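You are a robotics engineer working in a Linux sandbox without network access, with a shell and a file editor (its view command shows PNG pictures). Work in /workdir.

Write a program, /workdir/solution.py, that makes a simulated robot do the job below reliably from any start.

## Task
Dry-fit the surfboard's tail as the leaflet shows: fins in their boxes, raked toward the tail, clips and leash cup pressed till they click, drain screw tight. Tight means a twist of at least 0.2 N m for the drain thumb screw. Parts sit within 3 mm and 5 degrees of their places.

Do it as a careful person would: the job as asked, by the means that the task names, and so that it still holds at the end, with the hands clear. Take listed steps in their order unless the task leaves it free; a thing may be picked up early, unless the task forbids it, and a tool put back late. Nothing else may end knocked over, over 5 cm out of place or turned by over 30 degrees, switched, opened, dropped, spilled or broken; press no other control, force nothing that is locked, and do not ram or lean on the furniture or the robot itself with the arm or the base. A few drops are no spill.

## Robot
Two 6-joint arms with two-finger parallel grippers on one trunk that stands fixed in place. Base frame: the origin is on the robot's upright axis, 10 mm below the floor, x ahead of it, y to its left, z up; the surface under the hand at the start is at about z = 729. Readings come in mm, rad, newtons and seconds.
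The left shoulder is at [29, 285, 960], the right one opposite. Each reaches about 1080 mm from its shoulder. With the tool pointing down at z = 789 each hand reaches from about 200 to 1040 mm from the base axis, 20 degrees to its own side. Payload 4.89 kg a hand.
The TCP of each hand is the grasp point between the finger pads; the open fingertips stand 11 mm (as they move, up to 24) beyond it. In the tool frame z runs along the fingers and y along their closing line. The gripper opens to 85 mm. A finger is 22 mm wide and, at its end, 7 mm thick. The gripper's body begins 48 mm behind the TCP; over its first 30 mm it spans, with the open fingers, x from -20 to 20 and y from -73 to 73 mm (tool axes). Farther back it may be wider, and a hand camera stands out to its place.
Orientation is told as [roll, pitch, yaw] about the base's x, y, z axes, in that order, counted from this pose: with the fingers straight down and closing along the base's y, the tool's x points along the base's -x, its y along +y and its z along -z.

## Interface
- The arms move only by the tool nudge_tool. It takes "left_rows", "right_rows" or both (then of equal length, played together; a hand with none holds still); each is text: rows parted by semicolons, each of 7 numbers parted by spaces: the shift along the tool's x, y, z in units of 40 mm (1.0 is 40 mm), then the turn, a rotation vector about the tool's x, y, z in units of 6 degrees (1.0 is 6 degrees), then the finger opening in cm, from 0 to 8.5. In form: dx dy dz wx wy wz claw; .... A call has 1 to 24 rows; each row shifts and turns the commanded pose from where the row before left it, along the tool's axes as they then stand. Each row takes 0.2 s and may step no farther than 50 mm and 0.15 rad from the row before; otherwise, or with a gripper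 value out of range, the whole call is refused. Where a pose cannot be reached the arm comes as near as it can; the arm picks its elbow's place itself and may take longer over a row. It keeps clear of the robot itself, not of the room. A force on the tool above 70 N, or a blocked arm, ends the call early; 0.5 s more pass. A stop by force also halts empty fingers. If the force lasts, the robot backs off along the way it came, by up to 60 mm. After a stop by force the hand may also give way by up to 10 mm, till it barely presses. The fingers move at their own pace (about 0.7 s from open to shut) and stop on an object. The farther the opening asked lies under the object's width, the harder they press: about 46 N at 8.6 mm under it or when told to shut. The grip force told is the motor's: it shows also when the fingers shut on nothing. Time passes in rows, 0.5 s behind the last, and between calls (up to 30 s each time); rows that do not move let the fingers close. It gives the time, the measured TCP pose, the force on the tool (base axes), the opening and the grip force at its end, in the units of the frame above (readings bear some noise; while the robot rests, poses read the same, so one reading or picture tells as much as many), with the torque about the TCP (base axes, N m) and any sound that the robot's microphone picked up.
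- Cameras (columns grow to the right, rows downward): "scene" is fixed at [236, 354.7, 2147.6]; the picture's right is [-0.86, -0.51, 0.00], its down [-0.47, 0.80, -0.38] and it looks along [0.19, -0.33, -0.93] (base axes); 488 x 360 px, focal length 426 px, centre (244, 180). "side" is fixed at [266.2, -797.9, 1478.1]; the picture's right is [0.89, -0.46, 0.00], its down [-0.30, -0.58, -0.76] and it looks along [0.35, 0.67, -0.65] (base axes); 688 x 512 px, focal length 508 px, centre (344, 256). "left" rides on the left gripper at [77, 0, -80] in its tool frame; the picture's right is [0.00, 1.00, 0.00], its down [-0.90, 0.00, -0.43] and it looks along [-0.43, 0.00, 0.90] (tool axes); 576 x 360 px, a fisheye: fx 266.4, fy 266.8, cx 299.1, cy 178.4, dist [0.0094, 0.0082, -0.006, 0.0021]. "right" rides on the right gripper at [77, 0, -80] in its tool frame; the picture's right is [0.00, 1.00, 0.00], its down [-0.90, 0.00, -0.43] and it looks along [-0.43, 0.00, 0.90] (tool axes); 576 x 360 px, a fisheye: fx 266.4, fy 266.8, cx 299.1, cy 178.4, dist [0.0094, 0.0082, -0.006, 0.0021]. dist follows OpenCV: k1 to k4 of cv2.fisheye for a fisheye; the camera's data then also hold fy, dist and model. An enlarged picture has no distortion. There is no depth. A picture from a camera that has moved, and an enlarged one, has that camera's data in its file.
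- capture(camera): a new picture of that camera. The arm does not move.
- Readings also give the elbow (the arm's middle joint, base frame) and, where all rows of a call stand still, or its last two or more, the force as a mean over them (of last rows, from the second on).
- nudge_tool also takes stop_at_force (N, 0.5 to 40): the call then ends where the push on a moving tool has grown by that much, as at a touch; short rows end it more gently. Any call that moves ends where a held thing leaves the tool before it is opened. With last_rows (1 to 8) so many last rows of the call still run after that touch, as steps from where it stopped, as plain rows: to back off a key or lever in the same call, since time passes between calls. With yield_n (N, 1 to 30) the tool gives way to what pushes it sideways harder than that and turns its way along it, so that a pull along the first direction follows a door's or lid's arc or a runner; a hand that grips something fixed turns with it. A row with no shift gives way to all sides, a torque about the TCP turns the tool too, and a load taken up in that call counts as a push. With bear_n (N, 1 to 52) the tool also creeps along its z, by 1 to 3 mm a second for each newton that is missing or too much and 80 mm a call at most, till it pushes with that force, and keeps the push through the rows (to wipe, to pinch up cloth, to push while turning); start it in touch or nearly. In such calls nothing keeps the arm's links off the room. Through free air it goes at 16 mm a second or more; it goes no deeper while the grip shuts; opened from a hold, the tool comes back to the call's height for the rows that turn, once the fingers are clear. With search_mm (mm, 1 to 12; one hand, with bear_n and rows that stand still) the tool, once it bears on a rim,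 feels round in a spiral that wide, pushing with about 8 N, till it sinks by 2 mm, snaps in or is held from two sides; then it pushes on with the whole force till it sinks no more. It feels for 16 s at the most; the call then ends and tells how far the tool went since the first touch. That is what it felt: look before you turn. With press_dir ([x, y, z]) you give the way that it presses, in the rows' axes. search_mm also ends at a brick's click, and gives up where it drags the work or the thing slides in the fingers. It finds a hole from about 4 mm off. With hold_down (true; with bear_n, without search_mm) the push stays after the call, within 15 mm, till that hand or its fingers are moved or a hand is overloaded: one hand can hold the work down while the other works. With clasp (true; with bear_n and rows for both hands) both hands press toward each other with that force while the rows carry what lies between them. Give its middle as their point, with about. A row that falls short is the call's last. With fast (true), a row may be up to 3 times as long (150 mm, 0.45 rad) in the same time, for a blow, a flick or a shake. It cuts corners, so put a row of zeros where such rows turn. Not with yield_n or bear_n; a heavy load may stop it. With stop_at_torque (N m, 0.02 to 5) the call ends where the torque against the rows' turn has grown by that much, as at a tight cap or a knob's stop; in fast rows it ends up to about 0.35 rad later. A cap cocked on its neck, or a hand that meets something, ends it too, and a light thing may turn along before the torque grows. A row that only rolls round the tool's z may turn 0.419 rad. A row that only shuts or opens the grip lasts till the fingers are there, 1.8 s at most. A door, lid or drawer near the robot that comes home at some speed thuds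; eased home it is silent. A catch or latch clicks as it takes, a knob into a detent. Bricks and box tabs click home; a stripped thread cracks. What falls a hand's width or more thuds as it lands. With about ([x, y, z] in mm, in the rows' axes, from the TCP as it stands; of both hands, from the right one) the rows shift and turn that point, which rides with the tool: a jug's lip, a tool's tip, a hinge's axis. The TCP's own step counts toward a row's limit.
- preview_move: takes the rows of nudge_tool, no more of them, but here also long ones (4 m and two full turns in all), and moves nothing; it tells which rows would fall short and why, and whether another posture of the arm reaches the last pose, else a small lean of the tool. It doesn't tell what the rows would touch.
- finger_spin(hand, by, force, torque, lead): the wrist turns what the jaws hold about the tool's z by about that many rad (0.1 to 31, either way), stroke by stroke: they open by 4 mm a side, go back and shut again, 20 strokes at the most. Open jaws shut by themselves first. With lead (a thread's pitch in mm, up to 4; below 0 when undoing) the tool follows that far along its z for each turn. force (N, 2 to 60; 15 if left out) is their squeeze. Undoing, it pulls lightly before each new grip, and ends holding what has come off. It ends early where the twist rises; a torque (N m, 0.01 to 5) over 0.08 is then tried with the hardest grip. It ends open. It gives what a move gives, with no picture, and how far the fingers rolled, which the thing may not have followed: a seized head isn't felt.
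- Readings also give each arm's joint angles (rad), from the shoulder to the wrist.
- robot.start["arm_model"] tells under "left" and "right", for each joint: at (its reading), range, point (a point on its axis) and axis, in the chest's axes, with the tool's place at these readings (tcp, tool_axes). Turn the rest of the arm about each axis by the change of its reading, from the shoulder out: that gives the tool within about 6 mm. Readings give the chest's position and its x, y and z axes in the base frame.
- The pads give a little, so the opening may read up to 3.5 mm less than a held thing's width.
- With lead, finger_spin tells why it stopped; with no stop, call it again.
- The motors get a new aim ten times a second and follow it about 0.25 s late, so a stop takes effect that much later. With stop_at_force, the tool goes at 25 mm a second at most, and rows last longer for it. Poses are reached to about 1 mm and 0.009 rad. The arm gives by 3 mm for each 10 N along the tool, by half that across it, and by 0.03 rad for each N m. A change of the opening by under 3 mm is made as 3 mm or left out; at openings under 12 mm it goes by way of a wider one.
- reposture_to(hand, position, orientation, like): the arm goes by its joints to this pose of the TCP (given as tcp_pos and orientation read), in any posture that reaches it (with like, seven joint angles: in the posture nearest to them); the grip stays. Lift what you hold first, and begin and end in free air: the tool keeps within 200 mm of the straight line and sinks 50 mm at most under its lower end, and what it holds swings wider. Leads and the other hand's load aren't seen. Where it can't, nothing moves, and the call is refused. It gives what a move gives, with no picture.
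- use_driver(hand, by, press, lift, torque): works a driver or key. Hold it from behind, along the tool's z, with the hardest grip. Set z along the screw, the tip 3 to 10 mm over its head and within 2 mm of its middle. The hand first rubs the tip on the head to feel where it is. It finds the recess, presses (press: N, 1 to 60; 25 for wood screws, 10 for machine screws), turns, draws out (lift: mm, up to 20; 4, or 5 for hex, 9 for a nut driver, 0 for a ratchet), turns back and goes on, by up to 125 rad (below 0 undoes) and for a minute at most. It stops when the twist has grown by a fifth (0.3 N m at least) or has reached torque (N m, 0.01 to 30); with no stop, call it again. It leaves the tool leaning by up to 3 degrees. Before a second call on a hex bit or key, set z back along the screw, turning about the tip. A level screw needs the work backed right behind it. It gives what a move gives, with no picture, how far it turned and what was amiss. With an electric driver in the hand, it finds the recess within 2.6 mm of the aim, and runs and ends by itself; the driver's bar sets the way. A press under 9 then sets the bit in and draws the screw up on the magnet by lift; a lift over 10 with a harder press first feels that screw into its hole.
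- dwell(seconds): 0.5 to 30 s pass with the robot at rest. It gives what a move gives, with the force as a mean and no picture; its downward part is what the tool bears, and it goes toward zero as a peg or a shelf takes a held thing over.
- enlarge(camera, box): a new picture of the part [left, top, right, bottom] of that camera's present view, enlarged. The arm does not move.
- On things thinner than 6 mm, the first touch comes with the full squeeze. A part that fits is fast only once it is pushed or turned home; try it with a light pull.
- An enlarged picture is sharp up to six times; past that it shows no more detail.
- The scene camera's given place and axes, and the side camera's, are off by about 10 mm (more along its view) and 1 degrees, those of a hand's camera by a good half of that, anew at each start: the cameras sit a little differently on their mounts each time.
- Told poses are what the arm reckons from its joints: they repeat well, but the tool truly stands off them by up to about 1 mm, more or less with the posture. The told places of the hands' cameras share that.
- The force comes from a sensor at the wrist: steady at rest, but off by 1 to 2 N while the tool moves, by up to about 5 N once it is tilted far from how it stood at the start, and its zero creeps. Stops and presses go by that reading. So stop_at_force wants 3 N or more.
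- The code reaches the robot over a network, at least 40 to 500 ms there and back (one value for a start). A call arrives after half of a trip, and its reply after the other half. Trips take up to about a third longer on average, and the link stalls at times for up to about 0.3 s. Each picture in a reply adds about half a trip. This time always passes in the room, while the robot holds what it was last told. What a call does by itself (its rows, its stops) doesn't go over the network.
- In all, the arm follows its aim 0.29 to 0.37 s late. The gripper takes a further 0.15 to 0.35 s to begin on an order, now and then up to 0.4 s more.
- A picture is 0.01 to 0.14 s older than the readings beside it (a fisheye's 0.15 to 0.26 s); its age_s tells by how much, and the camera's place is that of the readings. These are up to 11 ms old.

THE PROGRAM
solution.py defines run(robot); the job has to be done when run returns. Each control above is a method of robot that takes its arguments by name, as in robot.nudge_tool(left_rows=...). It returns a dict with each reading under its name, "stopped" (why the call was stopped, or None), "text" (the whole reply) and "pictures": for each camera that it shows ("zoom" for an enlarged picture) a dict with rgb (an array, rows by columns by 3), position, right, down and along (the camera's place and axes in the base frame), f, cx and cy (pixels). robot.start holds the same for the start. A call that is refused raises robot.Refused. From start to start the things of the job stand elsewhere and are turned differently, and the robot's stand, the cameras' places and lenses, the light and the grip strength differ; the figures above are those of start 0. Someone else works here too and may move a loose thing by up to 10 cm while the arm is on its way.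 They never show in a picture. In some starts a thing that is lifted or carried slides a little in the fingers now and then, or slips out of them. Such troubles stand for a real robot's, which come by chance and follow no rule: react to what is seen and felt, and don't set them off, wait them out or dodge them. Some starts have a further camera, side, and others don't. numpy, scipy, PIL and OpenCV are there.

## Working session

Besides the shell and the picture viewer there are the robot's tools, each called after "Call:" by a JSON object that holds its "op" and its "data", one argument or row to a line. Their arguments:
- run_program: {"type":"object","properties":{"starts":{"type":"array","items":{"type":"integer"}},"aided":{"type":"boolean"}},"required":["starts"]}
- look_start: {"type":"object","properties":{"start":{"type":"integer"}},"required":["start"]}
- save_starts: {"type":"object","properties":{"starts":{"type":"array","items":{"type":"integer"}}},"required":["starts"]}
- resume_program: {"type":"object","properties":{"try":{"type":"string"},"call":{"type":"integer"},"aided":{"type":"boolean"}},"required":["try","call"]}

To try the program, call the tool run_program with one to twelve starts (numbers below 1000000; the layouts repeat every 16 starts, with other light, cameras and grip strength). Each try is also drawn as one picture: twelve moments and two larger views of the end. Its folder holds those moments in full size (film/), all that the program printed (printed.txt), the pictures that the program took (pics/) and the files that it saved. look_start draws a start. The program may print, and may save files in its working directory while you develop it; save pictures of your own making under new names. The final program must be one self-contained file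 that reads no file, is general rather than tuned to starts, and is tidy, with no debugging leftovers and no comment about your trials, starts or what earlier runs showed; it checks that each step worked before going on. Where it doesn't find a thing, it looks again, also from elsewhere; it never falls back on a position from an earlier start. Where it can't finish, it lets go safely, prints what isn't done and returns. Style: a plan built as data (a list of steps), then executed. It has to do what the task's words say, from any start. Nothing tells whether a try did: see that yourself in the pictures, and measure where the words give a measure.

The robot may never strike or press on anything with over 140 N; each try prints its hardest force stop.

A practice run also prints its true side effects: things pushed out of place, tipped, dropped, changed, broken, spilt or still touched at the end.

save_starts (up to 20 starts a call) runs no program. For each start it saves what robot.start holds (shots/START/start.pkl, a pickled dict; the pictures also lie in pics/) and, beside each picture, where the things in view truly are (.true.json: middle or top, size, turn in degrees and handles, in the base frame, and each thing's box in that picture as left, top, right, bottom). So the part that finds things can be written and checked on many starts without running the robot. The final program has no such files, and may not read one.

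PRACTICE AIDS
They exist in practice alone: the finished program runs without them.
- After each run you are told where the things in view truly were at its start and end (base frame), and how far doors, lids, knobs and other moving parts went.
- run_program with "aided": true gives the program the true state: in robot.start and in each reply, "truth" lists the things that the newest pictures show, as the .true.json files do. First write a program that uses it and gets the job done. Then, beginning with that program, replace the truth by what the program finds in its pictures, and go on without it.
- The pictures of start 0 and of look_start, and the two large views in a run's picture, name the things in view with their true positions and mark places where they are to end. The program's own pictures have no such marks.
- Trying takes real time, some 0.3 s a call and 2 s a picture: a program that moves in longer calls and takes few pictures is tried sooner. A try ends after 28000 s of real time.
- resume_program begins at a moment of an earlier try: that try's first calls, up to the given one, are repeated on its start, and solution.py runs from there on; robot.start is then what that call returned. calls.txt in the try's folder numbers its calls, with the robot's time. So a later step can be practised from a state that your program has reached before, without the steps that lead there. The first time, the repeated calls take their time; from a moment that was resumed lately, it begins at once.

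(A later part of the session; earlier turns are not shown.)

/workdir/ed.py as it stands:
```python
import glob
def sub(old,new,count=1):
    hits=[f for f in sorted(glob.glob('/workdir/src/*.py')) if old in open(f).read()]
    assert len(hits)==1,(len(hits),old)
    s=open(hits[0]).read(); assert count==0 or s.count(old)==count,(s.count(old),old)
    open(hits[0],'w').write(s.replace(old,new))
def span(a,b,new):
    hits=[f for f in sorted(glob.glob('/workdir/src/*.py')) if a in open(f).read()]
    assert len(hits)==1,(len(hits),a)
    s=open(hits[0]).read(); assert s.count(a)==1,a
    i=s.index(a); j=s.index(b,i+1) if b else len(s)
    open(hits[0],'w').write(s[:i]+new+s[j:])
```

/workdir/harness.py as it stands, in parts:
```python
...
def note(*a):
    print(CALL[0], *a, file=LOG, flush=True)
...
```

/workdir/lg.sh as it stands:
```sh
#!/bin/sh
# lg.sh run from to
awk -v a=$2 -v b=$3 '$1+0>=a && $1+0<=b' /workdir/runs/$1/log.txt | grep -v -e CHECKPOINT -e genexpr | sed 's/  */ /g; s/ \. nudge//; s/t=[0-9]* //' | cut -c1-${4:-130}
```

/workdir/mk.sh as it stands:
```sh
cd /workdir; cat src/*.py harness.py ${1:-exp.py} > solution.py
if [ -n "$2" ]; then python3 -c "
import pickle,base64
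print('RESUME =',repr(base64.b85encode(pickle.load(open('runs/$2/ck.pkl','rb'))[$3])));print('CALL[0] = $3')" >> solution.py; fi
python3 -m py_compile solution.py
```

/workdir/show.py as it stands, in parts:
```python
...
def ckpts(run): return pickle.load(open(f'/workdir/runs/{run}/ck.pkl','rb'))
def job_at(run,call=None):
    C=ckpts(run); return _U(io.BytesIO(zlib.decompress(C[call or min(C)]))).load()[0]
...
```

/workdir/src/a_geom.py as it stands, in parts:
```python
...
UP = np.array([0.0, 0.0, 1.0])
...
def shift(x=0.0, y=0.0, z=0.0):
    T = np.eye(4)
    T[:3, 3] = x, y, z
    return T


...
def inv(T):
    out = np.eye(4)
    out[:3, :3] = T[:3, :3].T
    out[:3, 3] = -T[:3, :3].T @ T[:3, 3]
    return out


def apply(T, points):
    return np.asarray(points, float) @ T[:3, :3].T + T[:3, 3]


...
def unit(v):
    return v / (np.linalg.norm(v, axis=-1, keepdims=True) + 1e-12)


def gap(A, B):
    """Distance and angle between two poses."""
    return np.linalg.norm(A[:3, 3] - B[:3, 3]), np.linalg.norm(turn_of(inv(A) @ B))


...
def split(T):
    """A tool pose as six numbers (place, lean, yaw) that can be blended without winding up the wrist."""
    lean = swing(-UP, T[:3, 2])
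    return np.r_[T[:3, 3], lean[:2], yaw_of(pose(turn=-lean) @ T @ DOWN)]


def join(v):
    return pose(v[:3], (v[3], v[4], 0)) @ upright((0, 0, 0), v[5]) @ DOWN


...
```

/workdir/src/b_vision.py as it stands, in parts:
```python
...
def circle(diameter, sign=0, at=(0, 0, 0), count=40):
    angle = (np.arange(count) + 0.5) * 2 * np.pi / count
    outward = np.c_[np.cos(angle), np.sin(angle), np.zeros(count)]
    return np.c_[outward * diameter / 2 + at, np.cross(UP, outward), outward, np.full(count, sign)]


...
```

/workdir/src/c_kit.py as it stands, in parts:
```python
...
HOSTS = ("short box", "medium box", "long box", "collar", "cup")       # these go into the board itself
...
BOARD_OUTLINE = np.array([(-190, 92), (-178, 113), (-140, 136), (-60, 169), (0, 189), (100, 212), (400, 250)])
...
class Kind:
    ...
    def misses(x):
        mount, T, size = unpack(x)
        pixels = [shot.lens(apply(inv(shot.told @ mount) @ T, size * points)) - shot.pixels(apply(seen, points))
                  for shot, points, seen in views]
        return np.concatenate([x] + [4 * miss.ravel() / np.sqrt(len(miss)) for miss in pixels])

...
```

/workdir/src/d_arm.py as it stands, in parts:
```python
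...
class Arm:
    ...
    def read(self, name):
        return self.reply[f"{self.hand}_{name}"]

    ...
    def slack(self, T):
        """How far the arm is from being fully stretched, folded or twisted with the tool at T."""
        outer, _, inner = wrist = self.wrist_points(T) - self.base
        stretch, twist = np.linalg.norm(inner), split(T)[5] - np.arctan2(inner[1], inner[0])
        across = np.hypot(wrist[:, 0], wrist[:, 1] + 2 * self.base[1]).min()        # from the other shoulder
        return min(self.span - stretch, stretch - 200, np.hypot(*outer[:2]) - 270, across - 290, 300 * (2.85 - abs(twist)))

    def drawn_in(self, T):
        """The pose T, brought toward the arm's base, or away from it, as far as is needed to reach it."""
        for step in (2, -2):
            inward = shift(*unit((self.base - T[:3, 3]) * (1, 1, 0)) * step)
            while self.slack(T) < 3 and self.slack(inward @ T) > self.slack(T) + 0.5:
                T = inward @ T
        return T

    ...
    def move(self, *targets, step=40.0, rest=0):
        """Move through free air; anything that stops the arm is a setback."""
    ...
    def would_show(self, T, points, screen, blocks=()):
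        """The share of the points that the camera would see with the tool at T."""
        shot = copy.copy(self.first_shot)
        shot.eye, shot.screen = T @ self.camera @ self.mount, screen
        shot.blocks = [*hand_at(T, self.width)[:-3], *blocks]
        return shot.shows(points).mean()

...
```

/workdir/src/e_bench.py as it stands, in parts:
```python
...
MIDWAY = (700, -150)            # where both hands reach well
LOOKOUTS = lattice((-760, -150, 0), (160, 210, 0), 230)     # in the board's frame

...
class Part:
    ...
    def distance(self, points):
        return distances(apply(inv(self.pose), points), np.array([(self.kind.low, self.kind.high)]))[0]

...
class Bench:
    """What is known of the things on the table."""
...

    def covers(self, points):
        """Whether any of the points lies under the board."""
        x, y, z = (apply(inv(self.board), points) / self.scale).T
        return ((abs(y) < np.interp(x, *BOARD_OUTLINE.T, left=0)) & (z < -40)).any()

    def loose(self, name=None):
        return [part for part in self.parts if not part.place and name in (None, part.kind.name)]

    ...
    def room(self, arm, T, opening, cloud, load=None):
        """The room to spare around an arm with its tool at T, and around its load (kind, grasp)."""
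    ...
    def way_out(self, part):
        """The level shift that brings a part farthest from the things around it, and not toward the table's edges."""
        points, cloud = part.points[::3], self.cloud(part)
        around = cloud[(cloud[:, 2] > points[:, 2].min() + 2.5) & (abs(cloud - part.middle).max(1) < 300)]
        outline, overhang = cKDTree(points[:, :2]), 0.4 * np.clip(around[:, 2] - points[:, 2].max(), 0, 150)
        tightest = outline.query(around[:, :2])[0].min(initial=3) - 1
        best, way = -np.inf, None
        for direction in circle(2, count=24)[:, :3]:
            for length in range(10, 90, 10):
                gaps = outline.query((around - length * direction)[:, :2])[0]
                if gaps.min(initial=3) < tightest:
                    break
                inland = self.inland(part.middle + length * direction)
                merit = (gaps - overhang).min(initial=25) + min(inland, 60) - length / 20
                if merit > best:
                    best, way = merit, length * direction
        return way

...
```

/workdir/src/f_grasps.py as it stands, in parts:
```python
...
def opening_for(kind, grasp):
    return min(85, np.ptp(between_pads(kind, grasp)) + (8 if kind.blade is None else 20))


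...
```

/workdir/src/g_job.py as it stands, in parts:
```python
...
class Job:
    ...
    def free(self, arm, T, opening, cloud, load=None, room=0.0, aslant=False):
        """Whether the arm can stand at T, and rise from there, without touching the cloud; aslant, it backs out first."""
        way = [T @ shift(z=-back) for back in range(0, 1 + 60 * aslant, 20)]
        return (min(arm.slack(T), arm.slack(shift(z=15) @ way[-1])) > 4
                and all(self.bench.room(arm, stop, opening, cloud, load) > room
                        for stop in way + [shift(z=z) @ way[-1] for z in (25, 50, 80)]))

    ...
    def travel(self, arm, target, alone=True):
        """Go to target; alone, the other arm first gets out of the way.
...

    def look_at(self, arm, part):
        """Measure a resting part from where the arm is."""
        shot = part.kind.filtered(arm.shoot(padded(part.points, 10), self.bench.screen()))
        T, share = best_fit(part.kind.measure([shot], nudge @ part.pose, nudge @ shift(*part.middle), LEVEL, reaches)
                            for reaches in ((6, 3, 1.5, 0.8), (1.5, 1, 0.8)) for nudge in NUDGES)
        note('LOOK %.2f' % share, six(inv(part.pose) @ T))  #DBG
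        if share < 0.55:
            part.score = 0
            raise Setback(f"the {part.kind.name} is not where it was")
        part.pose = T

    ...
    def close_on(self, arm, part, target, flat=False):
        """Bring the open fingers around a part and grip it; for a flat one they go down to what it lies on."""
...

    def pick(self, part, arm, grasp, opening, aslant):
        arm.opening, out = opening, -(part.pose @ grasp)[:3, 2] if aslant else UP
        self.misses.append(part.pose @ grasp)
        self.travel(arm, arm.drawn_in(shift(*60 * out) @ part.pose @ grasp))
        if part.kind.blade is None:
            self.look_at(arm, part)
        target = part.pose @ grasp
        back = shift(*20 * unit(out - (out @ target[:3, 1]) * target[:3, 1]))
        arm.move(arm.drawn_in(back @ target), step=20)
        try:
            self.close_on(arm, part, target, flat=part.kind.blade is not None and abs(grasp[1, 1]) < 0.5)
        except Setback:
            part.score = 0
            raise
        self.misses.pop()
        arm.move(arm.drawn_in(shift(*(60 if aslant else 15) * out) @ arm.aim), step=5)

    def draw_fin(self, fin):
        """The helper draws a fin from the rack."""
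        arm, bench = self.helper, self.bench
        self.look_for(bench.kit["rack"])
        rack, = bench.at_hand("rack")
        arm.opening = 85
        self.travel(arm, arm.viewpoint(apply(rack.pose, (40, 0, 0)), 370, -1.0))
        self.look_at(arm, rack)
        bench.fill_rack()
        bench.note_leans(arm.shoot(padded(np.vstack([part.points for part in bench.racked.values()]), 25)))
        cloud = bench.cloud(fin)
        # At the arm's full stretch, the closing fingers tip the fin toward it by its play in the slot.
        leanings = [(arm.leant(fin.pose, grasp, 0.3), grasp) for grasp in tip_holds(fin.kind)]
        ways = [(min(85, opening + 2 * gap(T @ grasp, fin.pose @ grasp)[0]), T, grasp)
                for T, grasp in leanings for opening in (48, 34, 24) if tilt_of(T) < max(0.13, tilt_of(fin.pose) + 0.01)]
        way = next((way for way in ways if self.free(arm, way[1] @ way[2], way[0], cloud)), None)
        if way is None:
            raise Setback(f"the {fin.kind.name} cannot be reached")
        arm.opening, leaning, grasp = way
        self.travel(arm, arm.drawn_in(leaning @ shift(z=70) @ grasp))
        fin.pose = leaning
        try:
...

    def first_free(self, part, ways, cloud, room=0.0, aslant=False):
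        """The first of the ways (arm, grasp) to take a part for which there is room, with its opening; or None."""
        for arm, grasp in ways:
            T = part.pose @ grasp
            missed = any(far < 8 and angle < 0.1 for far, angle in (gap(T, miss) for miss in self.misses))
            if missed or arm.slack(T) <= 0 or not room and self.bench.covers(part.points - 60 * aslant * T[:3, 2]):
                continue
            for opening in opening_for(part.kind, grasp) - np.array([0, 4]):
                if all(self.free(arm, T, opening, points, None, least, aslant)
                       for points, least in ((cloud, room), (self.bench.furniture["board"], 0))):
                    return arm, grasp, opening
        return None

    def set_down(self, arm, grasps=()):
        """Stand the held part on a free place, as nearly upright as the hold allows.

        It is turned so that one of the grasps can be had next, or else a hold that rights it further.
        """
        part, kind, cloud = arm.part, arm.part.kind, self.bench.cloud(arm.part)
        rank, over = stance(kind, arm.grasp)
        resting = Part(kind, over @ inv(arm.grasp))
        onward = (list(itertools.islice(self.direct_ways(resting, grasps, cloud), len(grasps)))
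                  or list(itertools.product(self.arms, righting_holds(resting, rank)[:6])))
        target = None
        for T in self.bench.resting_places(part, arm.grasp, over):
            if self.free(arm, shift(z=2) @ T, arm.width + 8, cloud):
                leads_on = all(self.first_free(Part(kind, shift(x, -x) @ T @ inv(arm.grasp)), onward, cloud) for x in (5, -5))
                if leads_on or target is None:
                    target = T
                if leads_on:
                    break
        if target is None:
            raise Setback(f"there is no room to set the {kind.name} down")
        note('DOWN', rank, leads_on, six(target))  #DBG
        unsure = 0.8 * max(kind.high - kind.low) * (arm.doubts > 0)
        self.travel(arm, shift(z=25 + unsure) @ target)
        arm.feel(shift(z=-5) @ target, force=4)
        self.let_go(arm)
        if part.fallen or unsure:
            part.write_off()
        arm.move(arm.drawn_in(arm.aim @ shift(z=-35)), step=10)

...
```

View /workdir/v/m.png

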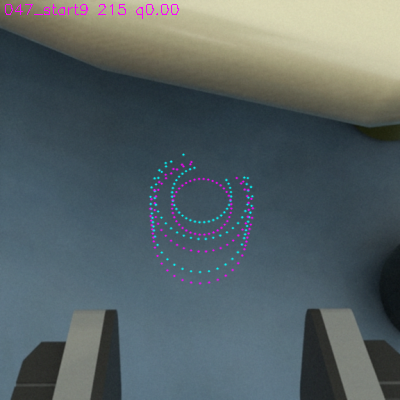

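```bash
cd /workdir && for r in runs/0[1-4]*; do [ -f $r/log.txt ] && grep -H "SETBACK.*not where it was" $r/log.txt | sed 's/runs.//; s/.log.txt//; s/SETBACK the//; s/is not where it was//; s/  */ /g' | tr '\n' ';' ; done | fold -w 200; echo; grep -n "" runs/047_start9/calls.txt | sed -n 200,216p | cut -c1-100; cat runs/047_start9/printed.txt | head
```

```text
018_start0:25 short box ;025_start1:205 cup ;025_start3:41 short box ;025_start3:171 collar ;026_start10:132 medium box ;026_start5:306 cup ;026_start6:47 short box ;030_start10:279 screw ;030_start3:
277 screw ;033_start0:246 cup ;033_start0:300 cup ;033_start0:350 cup ;033_start0:750 clip ;033_start0:795 clip ;033_start0:906 clip ;035_start12:897 clip ;035_start12:1261 clip ;035_start12:1307 clip
 ;035_start12:1359 clip ;035_start12:1402 clip ;035_start12:1453 clip ;035_start12:1508 clip ;035_start15:41 short box ;035_start3:425 screw ;035_start3:429 screw ;035_start3:940 clip ;035_start3:1367
 clip ;035_start3:1550 clip ;044_start11:449 cup ;044_start9:364 collar ;044_start9:373 collar ;045_start11:234 collar ;047_start9:215 collar ;
200:200 424.8 s nudge_tool
201:201 429.3 s nudge_tool
202:202 430.9 s nudge_tool
203:203 432.5 s nudge_tool
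204:204 436.9 s nudge_tool
205:205 437.1 s enlarge
206:206 441.9 s nudge_tool
207:207 443.0 s nudge_tool
208:208 443.2 s enlarge
209:209 448.0 s nudge_tool
210:210 448.2 s enlarge
211:211 451.9 s nudge_tool
212:212 452.0 s enlarge
213:213 466.2 s nudge_tool
214:214 468.8 s nudge_tool
215:215 469.0 s enlarge
216:216 476.8 s nudge_tool
215 7 the collar is not where it was
292 7 the collar cannot be taken where it lies
292 7 the collar cannot be taken where it lies
292 7 the collar cannot be taken where it lies
292 7 the collar cannot be taken where it lies
292 7 the collar cannot be taken where it lies
FAILED ('fit', 'collar', 'drain', 'press')
```

```bash
cd /workdir && cat > t_y.py <<'E'
exec(open('/workdir/show.py').read().split("if __name__")[0])
import json
for s in range(16):
    th={}
    for f in glob.glob(f'/workdir/shots/{s}/pics/*.true.json'):
        d=json.load(open(f))
        for t in (d if isinstance(d,list) else d.get('things',[])):
            th[(t['name'],tuple(np.round(t.get('middle',t.get('top')))))]=t
    if s==0: print({k[0] for k in th})
    print(s,[(k[0][:12],[int(v) for v in k[1][:2]],int(t.get('turn',0))) for k,t in th.items() if any(w in k[0] for w in('collar','cup','board'))])
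E
python3 t_y.py
```

```text
AttributeError: 'NoneType' object has no attribute 'rint'

The above exception was the direct cause of the following exception:

Traceback (most recent call last):
  File "/workdir/t_y.py", line 8, in <module>
    th[(t['name'],tuple(np.round(t.get('middle',t.get('top')))))]=t
                        ~~~~~~~~^^^^^^^^^^^^^^^^^^^^^^^^^^^^^^
TypeError: loop of ufunc does not support argument 0 of type NoneType which has no callable rint method
```

```bash
cd /workdir && for a in "018_start0 25" "025_start1 205" "025_start3 41" "025_start3 171" "026_start10 132" "026_start5 306" "026_start6 47" "035_start15 41" "044_start11 449" "044_start9 364" "045_start11 234"; do set -- $a; echo "== $1 $2"; sh lg.sh $1 $(($2-8)) $(($2+70)) 300 | grep -E "> pick|LOOK" | head -4 | sed -E 's/\|.*//' | tr '\n' ';'; echo; done; python3 - <<'E'
import json,glob
for s in range(16):
    th={}
    for f in glob.glob(f'/workdir/shots/{s}/pics/*.true.json'):
        d=json.load(open(f))
        for t in (d if isinstance(d,list) else d.get('things',[])):
            k=[k for k in t if 'middle' in k or 'top' in k][0]
            th[(t['name'],tuple(int(v) for v in t[k][:2]))]=t
    print(s,[(k[0][:12],k[1]) for k,t in sorted(th.items()) if any(w in k[0] for w in('collar','cup','board'))])
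E
```

```text
== 018_start0 25

== 025_start1 205

== 025_start3 41

== 025_start3 171

== 026_start10 132

== 026_start5 306

== 026_start6 47

== 035_start15 41
37 > pick short box [656.55 -17.96 724.18 ;41 LOOK 0.06 [1.84 -1.06 -0.10 ;46 > pick short box [668.04 77.68 724.52 ;51 LOOK 0.99 [-0.08 -0.59 0.15 ;
== 044_start11 449
443 LOOK 0.70 [-0.57 -0.36 1.77 ;444 > pick cup [920.28 234.86 787.03 ;449 LOOK 0.37 [-0.94 6.01 2.57 ;
== 044_start9 364
362 > pick collar [670.48 -90.02 732.77 ;364 LOOK 0.33 [-0.16 0.11 4.25 ;370 > pick collar [690.18 -109.83 731.63 ;373 LOOK 0.32 [-0.18 -0.03 4.09 ;
== 045_start11 234
231 > pick collar [559.27 194.84 724.08 ;234 LOOK 0.00 [0.00 0.00 0.00 ;289 > pick collar [559.54 195.11 724.13 ;291 LOOK 1.00 [0.06 0.16 -0.02 ;
0 [('drain collar', (730, 754))]
1 [('drain collar', (711, 734))]
2 [('drain collar', (728, 751))]
3 [('drain collar', (712, 736))]
4 [('drain collar', (721, 743))]
5 [('drain collar', (722, 745))]
6 [('drain collar', (720, 743))]
7 [('drain collar', (716, 742))]
8 [('drain collar', (710, 734))]
9 [('drain collar', (712, 737))]
10 [('drain collar', (715, 740))]
11 [('drain collar', (725, 748))]
12 [('drain collar', (710, 734))]
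13 [('drain collar', (729, 753))]
14 [('drain collar', (719, 743))]
15 [('drain collar', (725, 747))]
```

```bash
cd /workdir && python3 -c "
import json,glob
d=json.load(open(glob.glob('/workdir/shots/0/pics/*scene*.true.json')[0])); print(str(d)[:400])"
cat > t_y.py <<'E'
exec(open('/workdir/show.py').read().split("if __name__")[0])
seen=set()
for run in sorted(os.listdir('/workdir/runs'),reverse=True):
    s=int(run.split('start')[1])%16
    if s in seen or not os.path.exists(f'/workdir/runs/{run}/ck.pkl'): continue
    try:
        C=ckpts(run)
        if min(C)>110: continue
        J=job_at(run); b=J.bench
        out=[]
        for p in b.loose():
            if p.kind.name in HOSTS:
                q=apply(inv(b.board),p.middle)/b.scale; out.append('%s %d,%d%s'%(p.kind.name[:3],q[0],q[1],'*' if Bench.covers(b,p.points) else ''))
        print(s,run,min(C),' '.join(out)); seen.add(s)
    except Exception as e: pass
E
python3 t_y.py | sort -n; for a in "025_start1 205" "025_start3 171" "026_start5 306" "026_start10 132" "026_start6 47"; do set -- $a; echo "== $1"; sh lg.sh $1 $(($2-2)) $(($2+22)) 60 | grep -B1 -E "LOOK" | tr '\n' ';'; echo; done
```

```text
{'time_s': 0.0, 'things': [{'name': 'long fin box', 'centre': [717.0, -176.0, 742.0], 'size': [173.0, 31.0, 25.0], 'yaw': -99.0, 'tilt': 0, 'foot_top_z': [729.0, 754.0], 'box': [178, 125, 215, 162]}, {'name': 'keel fin', 'centre': [767.0, -476.0, 829.0], 'size': [182.0, 7.0, 171.0], 'yaw': 71.0, 'tilt': 0, 'foot_top_z': [743.0, 914.0], 'box': [208, 37, 246, 90]}, {'name': 'short fin box', 'centre'
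0 043_start16 51 med -305,-107 sho -285,-161 lon -277,-43 med -313,12 sho -249,93 cup -152,179 col -249,140
1 043_start17 57 lon -300,-55 sho -361,69 med -258,3* sho -320,-167 med -286,-108 col -233,87 cup -227,155
2 043_start18 58 sho -250,91 sho -322,-179 med -350,-106 lon -371,-49 med -374,9 cup -307,241 col -196,216
3 044_start3 62 sho -314,110 med -319,-104 med -358,20 lon -324,-44 cup -166,156 sho -334,-153 col -77,186
4 045_start4 100 sho -382,116 lon -335,-56 sho -366,-176 med -351,-111 med -313,27 cup -163,156 col -113,182
5 044_start5 86 lon -270,-65* med -353,-111 med -327,13 sho -355,-177 sho -303,126 cup -204,204 col -81,250
6 043_start6 91 sho -361,93 lon -300,-41 med -268,-90 med -282,9 sho -287,-172 cup -273,177 col -165,194
7 045_start7 67 sho -305,81 lon -294,-40 med -318,-106 med -309,19 cup -229,176 col -165,149 sho -350,-160
8 045_start8 59 sho -325,-185 lon -300,-45 med -345,-120 med -293,18 col -96,247 cup -160,234 sho -260,141
9 045_start9 49 sho -362,74 sho -302,-165 med -307,-101 lon -334,-42 med -294,21 col -199,149 cup -206,94
10 043_start26 54 sho -323,75 med -305,-103 med -321,13 cup -272,221 sho -318,-158 col -198,191 lon -241,-44*
11 045_start11 102 sho -319,88 med -343,26 med -365,-108 lon -317,-49 sho -382,-162 cup -233,205 col -204,93
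12 045_start12 55 med -341,29 med -285,-103 lon -326,-39 sho -351,-169 sho -276,102 cup -197,168 col -88,235
13 033_start13 69 sho -316,83 med -351,32 lon -327,-47 sho -341,-163 med -322,-107 col -179,153 cup -220,226
14 043_start30 55 sho -334,80 med -324,28 med -295,-102 sho -335,-156 lon -292,-33 col -208,191 cup -235,88
15 040_start15 39 med -369,-106 med -350,19 lon -290,-47 sho -316,131 cup -241,223 col -99,186 sho -275,-161
== 025_start1

== 025_start3

== 026_start5

== 026_start10

== 026_start6
```

```bash
cd /workdir && for a in "043_start26 long" "043_start17 medium" "044_start5 long" "040_start10 long"; do set -- $a; echo "== $1"; c=$(grep "> pick $2" runs/$1/log.txt | head -1 | awk '{print $1}'); sh lg.sh $1 $((c+4)) $((c+12)) 110; done
```

```text
== 043_start26
114 l [720.9 -88.4 773.9] F [-0.4 -0.5 0.7] w 39.6 
115 l stop=6 [721. -88.6 754.3] F [-0.2 0. 0.4] w 39.6 
116 l [721. -88.6 754.5] F [-0.5 -0.2 1.1] w 31.2 
117 l [721.1 -88.4 769.2] F [-0.1 -0.2 -0.9] w 31.2 
117 > insert middle
117 ROUTES 0/36/46 0/52/46 0/52/46 100/52/46
118 l [687.3 67.9 869.2] F [-0.2 -0.5 0.1] w 0.0 the held thing left the tool 
118 SETBACK the left arm was held up: stopped in row 9 (left hand): the held thing left the tool; the commande
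119 l [687.3 67.8 869.1] F [ 0. -0.4 -0.1] w 0.0 
120 l [687.3 67.8 869.1] F [-0.1 -0.5 -0.2] w 7.9 
120 STEP 4 ('fit', 'long box', 'middle', 'press')
120 > seek long box [687.42 67.82 830.04 | -2 -3 1452] middle
121 l [737.2 66.7 987. ] F [-0.4 0.3 0.7] w 85.2 
== 043_start17
92 l stop=6 [682.5 -19.7 747.4] F [-0.4 0. 0.4] w 37.2 
93 l [682.4 -19.7 747.5] F [-0.6 0. 0.6] w 29.3 
94 l [682.5 -19.5 762.2] F [-0.6 0.2 -0.9] w 29.3 
94 > insert front left
94 ROUTES 0/55/37 0/71/43 0/71/43 100/70/43
95 l [578.1 373.4 850.1] F [-0.2 -0.5 -0.8] w 29.3 
96 HAND 0.96 [-0.07 0.95 -0.49 | 0 -19 -6]
97 SEAT 1.00 [0.10 -0.16 0.08 | 0 -0 0] lean 0.00
98 l [528.5 373.9 843.5] F [-0.3 0.2 -0.4] w 29.3 
99 l [529.3 373.8 828.4] F [-0.6 0.2 -0.5] w 29.3 
100 l [529.1 373.9 828.3] F [-0.5 0.4 -0.3] w 29.3 
== 044_start5
208 l [740. 2.3 778.6] F [-0.6 1.3 0.1] w 36.0 
209 l stop=6 [740.4 2.5 758. ] F [0.2 1.2 0.4] w 36.0 
210 l [740.3 2.5 758.1] F [0.3 1.3 0.4] w 28.4 
211 l [740.3 2.4 773.5] F [-0.4 0.4 -0.6] w 28.4 
211 > insert middle
211 ROUTES 0/32/37 0/40/46 0/40/46 100/40/46
212 l [731. 257.2 857.6] F [-0.8 0.3 -0.6] w 41.9 
212 DROP long box [731.00 256.94 820.96 | -5 6 1559]
212 SETBACK the left arm was held up: staged drop: the held thing left the tool
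213 l [731. 257. 857.7] F [-0.6 -0.3 -0.5] w 0.0 
214 l [731. 256.9 857.7] F [-0.8 -0.4 -0.7] w 7.9 
214 STEP 4 ('fit', 'long box', 'middle', 'press')
214 > seek long box [731.00 256.82 821.06 | -4 4 1559] middle
215 l [780.3 255.5 994.2] F [-0.9 0.3 -1.6] w 85.1 
== 040_start10
133 l stop=6 [719.9 -88.7 753.2] F [ 0.2 -0.3 0.8] w 39.9 
134 l [719.9 -88.7 753.3] F [-0.4 -0.6 0.6] w 31.1 
135 l [720.4 -89. 767.8] F [ 0.1 0.1 -1.1] w 31.1 
135 > insert middle
135 ROUTES 0/36/46 0/53/46 0/52/46 100/52/46
136 l [687. 66.6 868. ] F [0. 0. 0.] w 0.0 the held thing left the tool 
136 SETBACK the left arm was held up: stopped in row 9 (left hand): the held thing left the tool; the commande
137 l [687. 66.5 868. ] F [-0.4 -0.1 0.4] w 0.0 
138 l [687. 66.5 868. ] F [-0.3 -0.6 0.3] w 8.0 
138 STEP 4 ('fit', 'long box', 'middle', 'press')
138 > seek long box [686.91 66.43 829.01 | 0 3 1444] middle
139 l [735.7 65.5 986.9] F [-0.5 -0.4 -0.6] w 84.7 
141 l [ 644. -73.2 1017.2] F [ 0.3 -0.1 0.3] w 84.7 
```

```bash
cd /workdir && for r in runs/0[2-4]*; do [ -f $r/log.txt ] || continue; grep -q "staged" $r/solution.py && continue; awk -v r=$(basename $r) '/STEP/{s=$0; sub(/.*STEP /,"",s)} /nudge.*left the tool/{p=$0; sub(/.*t=[0-9]* */,"",p); sub(/F.*/,"",p); h=$4; getline; row=$0; if (row !~ /row/) row="-"; else {sub(/.*in row /,"",row); sub(/ .*/,"",row)}; print r,$1,s,h,p,"row",row}' $r/log.txt | sed "s/'//g; s/(fit, //; s/  */ /g; s/\.[0-9]//g" | cut -c1-100; done | sort -t_ -k2,2 -s | head -70
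```

```text
040_start0 265 8 cup, leash, click) l [698 -31 847] row -
020_start0 286 6 (cup, leash, click) l [698 -31 842] row -
023_start0 402 10 (large fin, front left, inspect) l [ 693. -129 976] row 6
033_start0 432 8 cup, leash, click) l [697 -31 847. ] row -
040_start0 514 15 clip, front left, click) l [571 347 892] row 6
033_start0 649 15 clip, front left, click) l [552 168 992] row 18
040_start0 685 19 clip, middle, click) l [743 196 859] row 2
033_start1 224 8 cup, leash, click) l [686 91 824] row -
025_start1 232 6 (cup, leash, click) l [686 91 822] row -
026_start10 101 2 (long box, middle, press) l [688 66 868] row 9
030_start10 125 4 long box, middle, press) l [686 66 868] row 9
027_start10 131 4 long box, middle, press) l [689 66 867. ] row 9
040_start10 136 4 long box, middle, press) l [687. 66 868. ] row 9
040_start10 156 4 long box, middle, press) r [869 -42 868] row 4
026_start10 212 5 (collar, drain, press) l [521 48 856] row 5
030_start10 277 8 cup, leash, click) l [688 20 837] row -
030_start10 499 13 small fin, rear right, inspect) l [774 139 885] row 17
040_start10 688 18 clip, rear right, click) l [ 668 -128 839] row 16
040_start10 787 19 clip, middle, click) l [659 260. 860] row 13
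040_start14 101 4 long box, middle, press) l [683 220 854. ] row 6
043_start14 186 6 short box, rear right, press) l [776 159 831] row 9
033_start14 43 2 short box, rear left, press) l [591 101 851] row 4
043_start17 518 16 clip, front right, click) l [651 -94. 814] row 13
043_start17 694 19 clip, middle, click) l [617 -6 813] row 17
040_start2 143 5 medium box, front right, press) l [851 93 862] row 15
033_start2 146 5 medium box, front right, press) l [899 176 863] row 10
040_start2 325 10 keel, middle, inspect) r [ 962 -345 1017] row 4
043_start22 303 8 cup, leash, click) l [719 -17 829] row -
043_start26 118 4 long box, middle, press) l [687 67 869] row 9
043_start26 325 8 cup, leash, click) l [689 19 837] row -
026_start5 380 6 (cup, leash, click) l [680 119 842] row -
026_start7 229 6 (cup, leash, click) l [701. 11 841] row -
033_start7 265 8 cup, leash, click) l [701. 11 840] row -
046_start9 220 7 collar, drain, press) l [534 44 851] row 3
```

```bash
cd /workdir && python3 - <<'E'
exec(open('/workdir/ed.py').read())
span('    def covers(self','    def loose(','''    def covers(self, points, margin=6.0):
        """Whether any of the points lies under the board, or nearly."""
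        x, y, z = (apply(inv(self.board), points) / self.scale).T
        return ((abs(y) - margin < np.interp(x + margin, *BOARD_OUTLINE.T, left=-margin)) & (z < -30)).any()

''')
span('    def first_free(','    def set_down(','''    def first_free(self, part, ways, cloud, room=0.0, aslant=False):
        """The first of the ways (arm, grasp) to take a part for which there is room, with its opening; or None."""
        limits = ((cloud, room), (self.bench.furniture["board"], 0))
        for arm, grasp in ways:
            T = part.pose @ grasp
            if arm.slack(T) > 0 and not any(far < 8 and angle < 0.1 for far, angle in (gap(T, miss) for miss in self.misses)):
                for opening in opening_for(part.kind, grasp) - np.array([0, 4]):
                    if all(self.free(arm, T, opening, points, None, least, aslant) for points, least in limits):
                        return arm, grasp, opening
        return None

''')
sub('''        arm.move(arm.drawn_in(shift(*(60 if aslant else 15) * out) @ arm.aim), step=5)
''','''        arm.move(arm.drawn_in(shift(*15 * out) @ arm.aim), step=5)
        part.pose = arm.held
        if aslant or self.bench.covers(part.points):
            self.draw_out(arm)

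    def draw_out(self, arm):
        """Bring the held part out from under what hangs over it, by the shortest level shift that is free."""
        bench, part = self.bench, arm.part
        cloud = bench.cloud(part)
        for length, direction in itertools.product(range(10, 160, 10), circle(2, count=24)[:, :3]):
            shifts = np.arange(10, length + 1, 10)[:, None] * direction
            poses = [shift(*way) @ arm.aim for way in shifts]
            if (not bench.covers(part.points + shifts[-1]) and all(part.distance(cloud - way) > 0 for way in shifts)
                    and all(bench.room(arm, T, arm.width, cloud) > 0 for T in poses)
                    and self.free(arm, poses[-1], arm.width, cloud)):
                arm.move(poses[-1], step=10)
                return
''')
E
python3 show.py 045_start11 234 291; grep -n "def shows" -A28 src/b_vision.py
```

```text
75:    def shows(self, points):
76-        eye = self.eye[:3, 3]
77-        screen = self.screen[self.screen[:, 2] > points[:, 2].min(initial=np.inf) + 6]
78-        screen = screen[self.within(self.pixels(screen), -40)]
79-        beside = ((screen - eye) ** 2).sum(1) - (unit(points - eye) @ (screen - eye).T) ** 2
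80-        hidden = ((beside < 6.5 ** 2) & (screen[:, 2] > points[:, 2:] + 6)).any(1)
81-        return self.within(self.pixels(points), 5) & ~hidden & ~blocked(eye, points, self.blocks)
82-
83-    def sample(self, pixels):
84-        return cv2.remap(self.image, pixels.astype(np.float32), None, cv2.INTER_LINEAR,
85-                         borderMode=cv2.BORDER_REPLICATE)
86-
87-    def colours(self, points):
88-        return self.sample(self.pixels(points)[None])[0]
89-
90-    def tinted(self, hue):
91-        """The same view in grey, the brighter the more a thing leans toward that hue."""
92-        shot = copy.copy(self)
93-        weights = 80 * np.cos(np.radians(hue - np.array([0, 120, 240], np.float32)))
94-        shot.image = np.dstack([np.clip(100 + np.log(self.image + 20) @ weights, 0, None)] * 3)
95-        shot.sign = -1
96-        return shot
97-
98-    def patches(self):
99-        """The contours of the large bright patches."""
100-        grey = cv2.GaussianBlur(self.image.mean(2), (0, 0), 1.5)
101-        for level in np.linspace(np.median(grey), grey.max(), 8)[1:-1]:
102-            contours, _ = cv2.findContours((grey > level).astype(np.uint8), cv2.RETR_EXTERNAL, cv2.CHAIN_APPROX_NONE)
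103-            yield from (contour[:, 0] for contour in contours if 0.005 < cv2.contourArea(contour) / self.focal.prod() < 0.5)Traceback (most recent call last):
  File "<stdin>", line 2, in <module>
  File "<string>", line 9, in span
AssertionError: (2, '    def covers(self')
```

View /workdir/v/m.png

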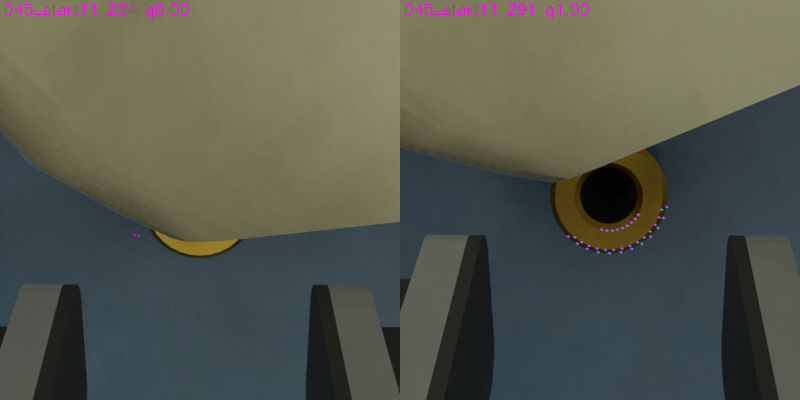

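```bash
cd /workdir && grep -n "def covers" src/*.py; python3 - <<'E'
exec(open('/workdir/ed.py').read())
span('''    def covers(self, points):
        """Whether any of the points lies under''','    def loose(','''    def overhangs(self, points, margin=6.0):
        """Whether the board hangs over any of the points, or nearly."""
        x, y, z = (apply(inv(self.board), points) / self.scale).T
        return ((abs(y) - margin < np.interp(x + margin, *BOARD_OUTLINE.T, left=-margin)) & (z < -30)).any()

''')
span('    def first_free(','    def set_down(','''    def first_free(self, part, ways, cloud, room=0.0, aslant=False):
        """The first of the ways (arm, grasp) to take a part for which there is room, with its opening; or None."""
        limits = ((cloud, room), (self.bench.furniture["board"], 0))
        for arm, grasp in ways:
            T = part.pose @ grasp
            if arm.slack(T) > 0 and not any(far < 8 and angle < 0.1 for far, angle in (gap(T, miss) for miss in self.misses)):
                for opening in opening_for(part.kind, grasp) - np.array([0, 4]):
                    if all(self.free(arm, T, opening, points, None, least, aslant) for points, least in limits):
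                        return arm, grasp, opening
        return None

''')
span('    def pick(self, part','    def draw_fin(','''    def pick(self, part, arm, grasp, opening, aslant):
        arm.opening, out = opening, -(part.pose @ grasp)[:3, 2] if aslant else UP
        self.misses.append(part.pose @ grasp)
        over = arm.drawn_in(shift(*60 * out) @ part.pose @ grasp)
        if part.kind.blade is None:
            self.travel(arm, self.vantage(arm, part, over))
            self.look_at(arm, part)
        if part.kind.blade is not None or gap(arm.aim, over)[0] > 5:
            self.travel(arm, over)
        target = part.pose @ grasp
        back = shift(*20 * unit(out - (out @ target[:3, 1]) * target[:3, 1]))
        arm.move(arm.drawn_in(back @ target), step=20)
        try:
            self.close_on(arm, part, target, flat=part.kind.blade is not None and abs(grasp[1, 1]) < 0.5)
        except Setback:
            part.score = 0
            raise
        self.misses.pop()
        arm.move(arm.drawn_in(shift(*15 * out) @ arm.aim), step=5)
        part.pose = arm.held
        if aslant or self.bench.overhangs(part.points):
            self.draw_out(arm)

    def draw_out(self, arm):
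        """Bring the held part out from under what hangs over it, by the shortest level shift that is free."""
        bench, part = self.bench, arm.part
        cloud = bench.cloud(part)
        for length, direction in itertools.product(range(10, 160, 10), COMPASS):
            shifts = np.arange(10, length + 1, 10)[:, None] * direction
            poses = [shift(*way) @ arm.aim for way in shifts]
            if (not bench.overhangs(part.points + shifts[-1]) and all(part.distance(cloud - way) > 0 for way in shifts)
                    and all(bench.room(arm, T, arm.width, cloud) > 0 for T in poses)
                    and self.free(arm, poses[-1], arm.width, cloud)):
                note('OUT', shifts[-1].round())  #DBG
                arm.move(poses[-1], step=10)
                return

''')
sub('''    def look_at(self, arm, part):''','''    def vantage(self, arm, part, over):
        """The pose over a part or, where the board would hide the part from there, one beside it."""
        screen, cloud = self.bench.screen(), self.bench.cloud()
        beside = (shift(*aside * (direction + UP / 2)) @ over for aside in (50, 100) for direction in COMPASS)
        views = itertools.chain([over], (T for T in beside if self.free(arm, T, arm.opening, cloud, room=10)))
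        return next((T for T in views if arm.would_show(T, part.points, screen) > 0.4), over)

    def look_at(self, arm, part):''')
sub('for direction in circle(2, count=24)[:, :3]:','for direction in COMPASS:')
sub('''LOOKOUTS = lattice''','''COMPASS = circle(2, count=24)[:, :3]        # level directions
LOOKOUTS = lattice''')
E
grep -n "OTHER" src/*.py; sh mk.sh
```

```text
src/c_kit.py:62:    def covers(self, eye, points):
src/e_bench.py:76:    def covers(self, points):
src/a_geom.py:18:OTHER = {"left": "right", "right": "left"}
```

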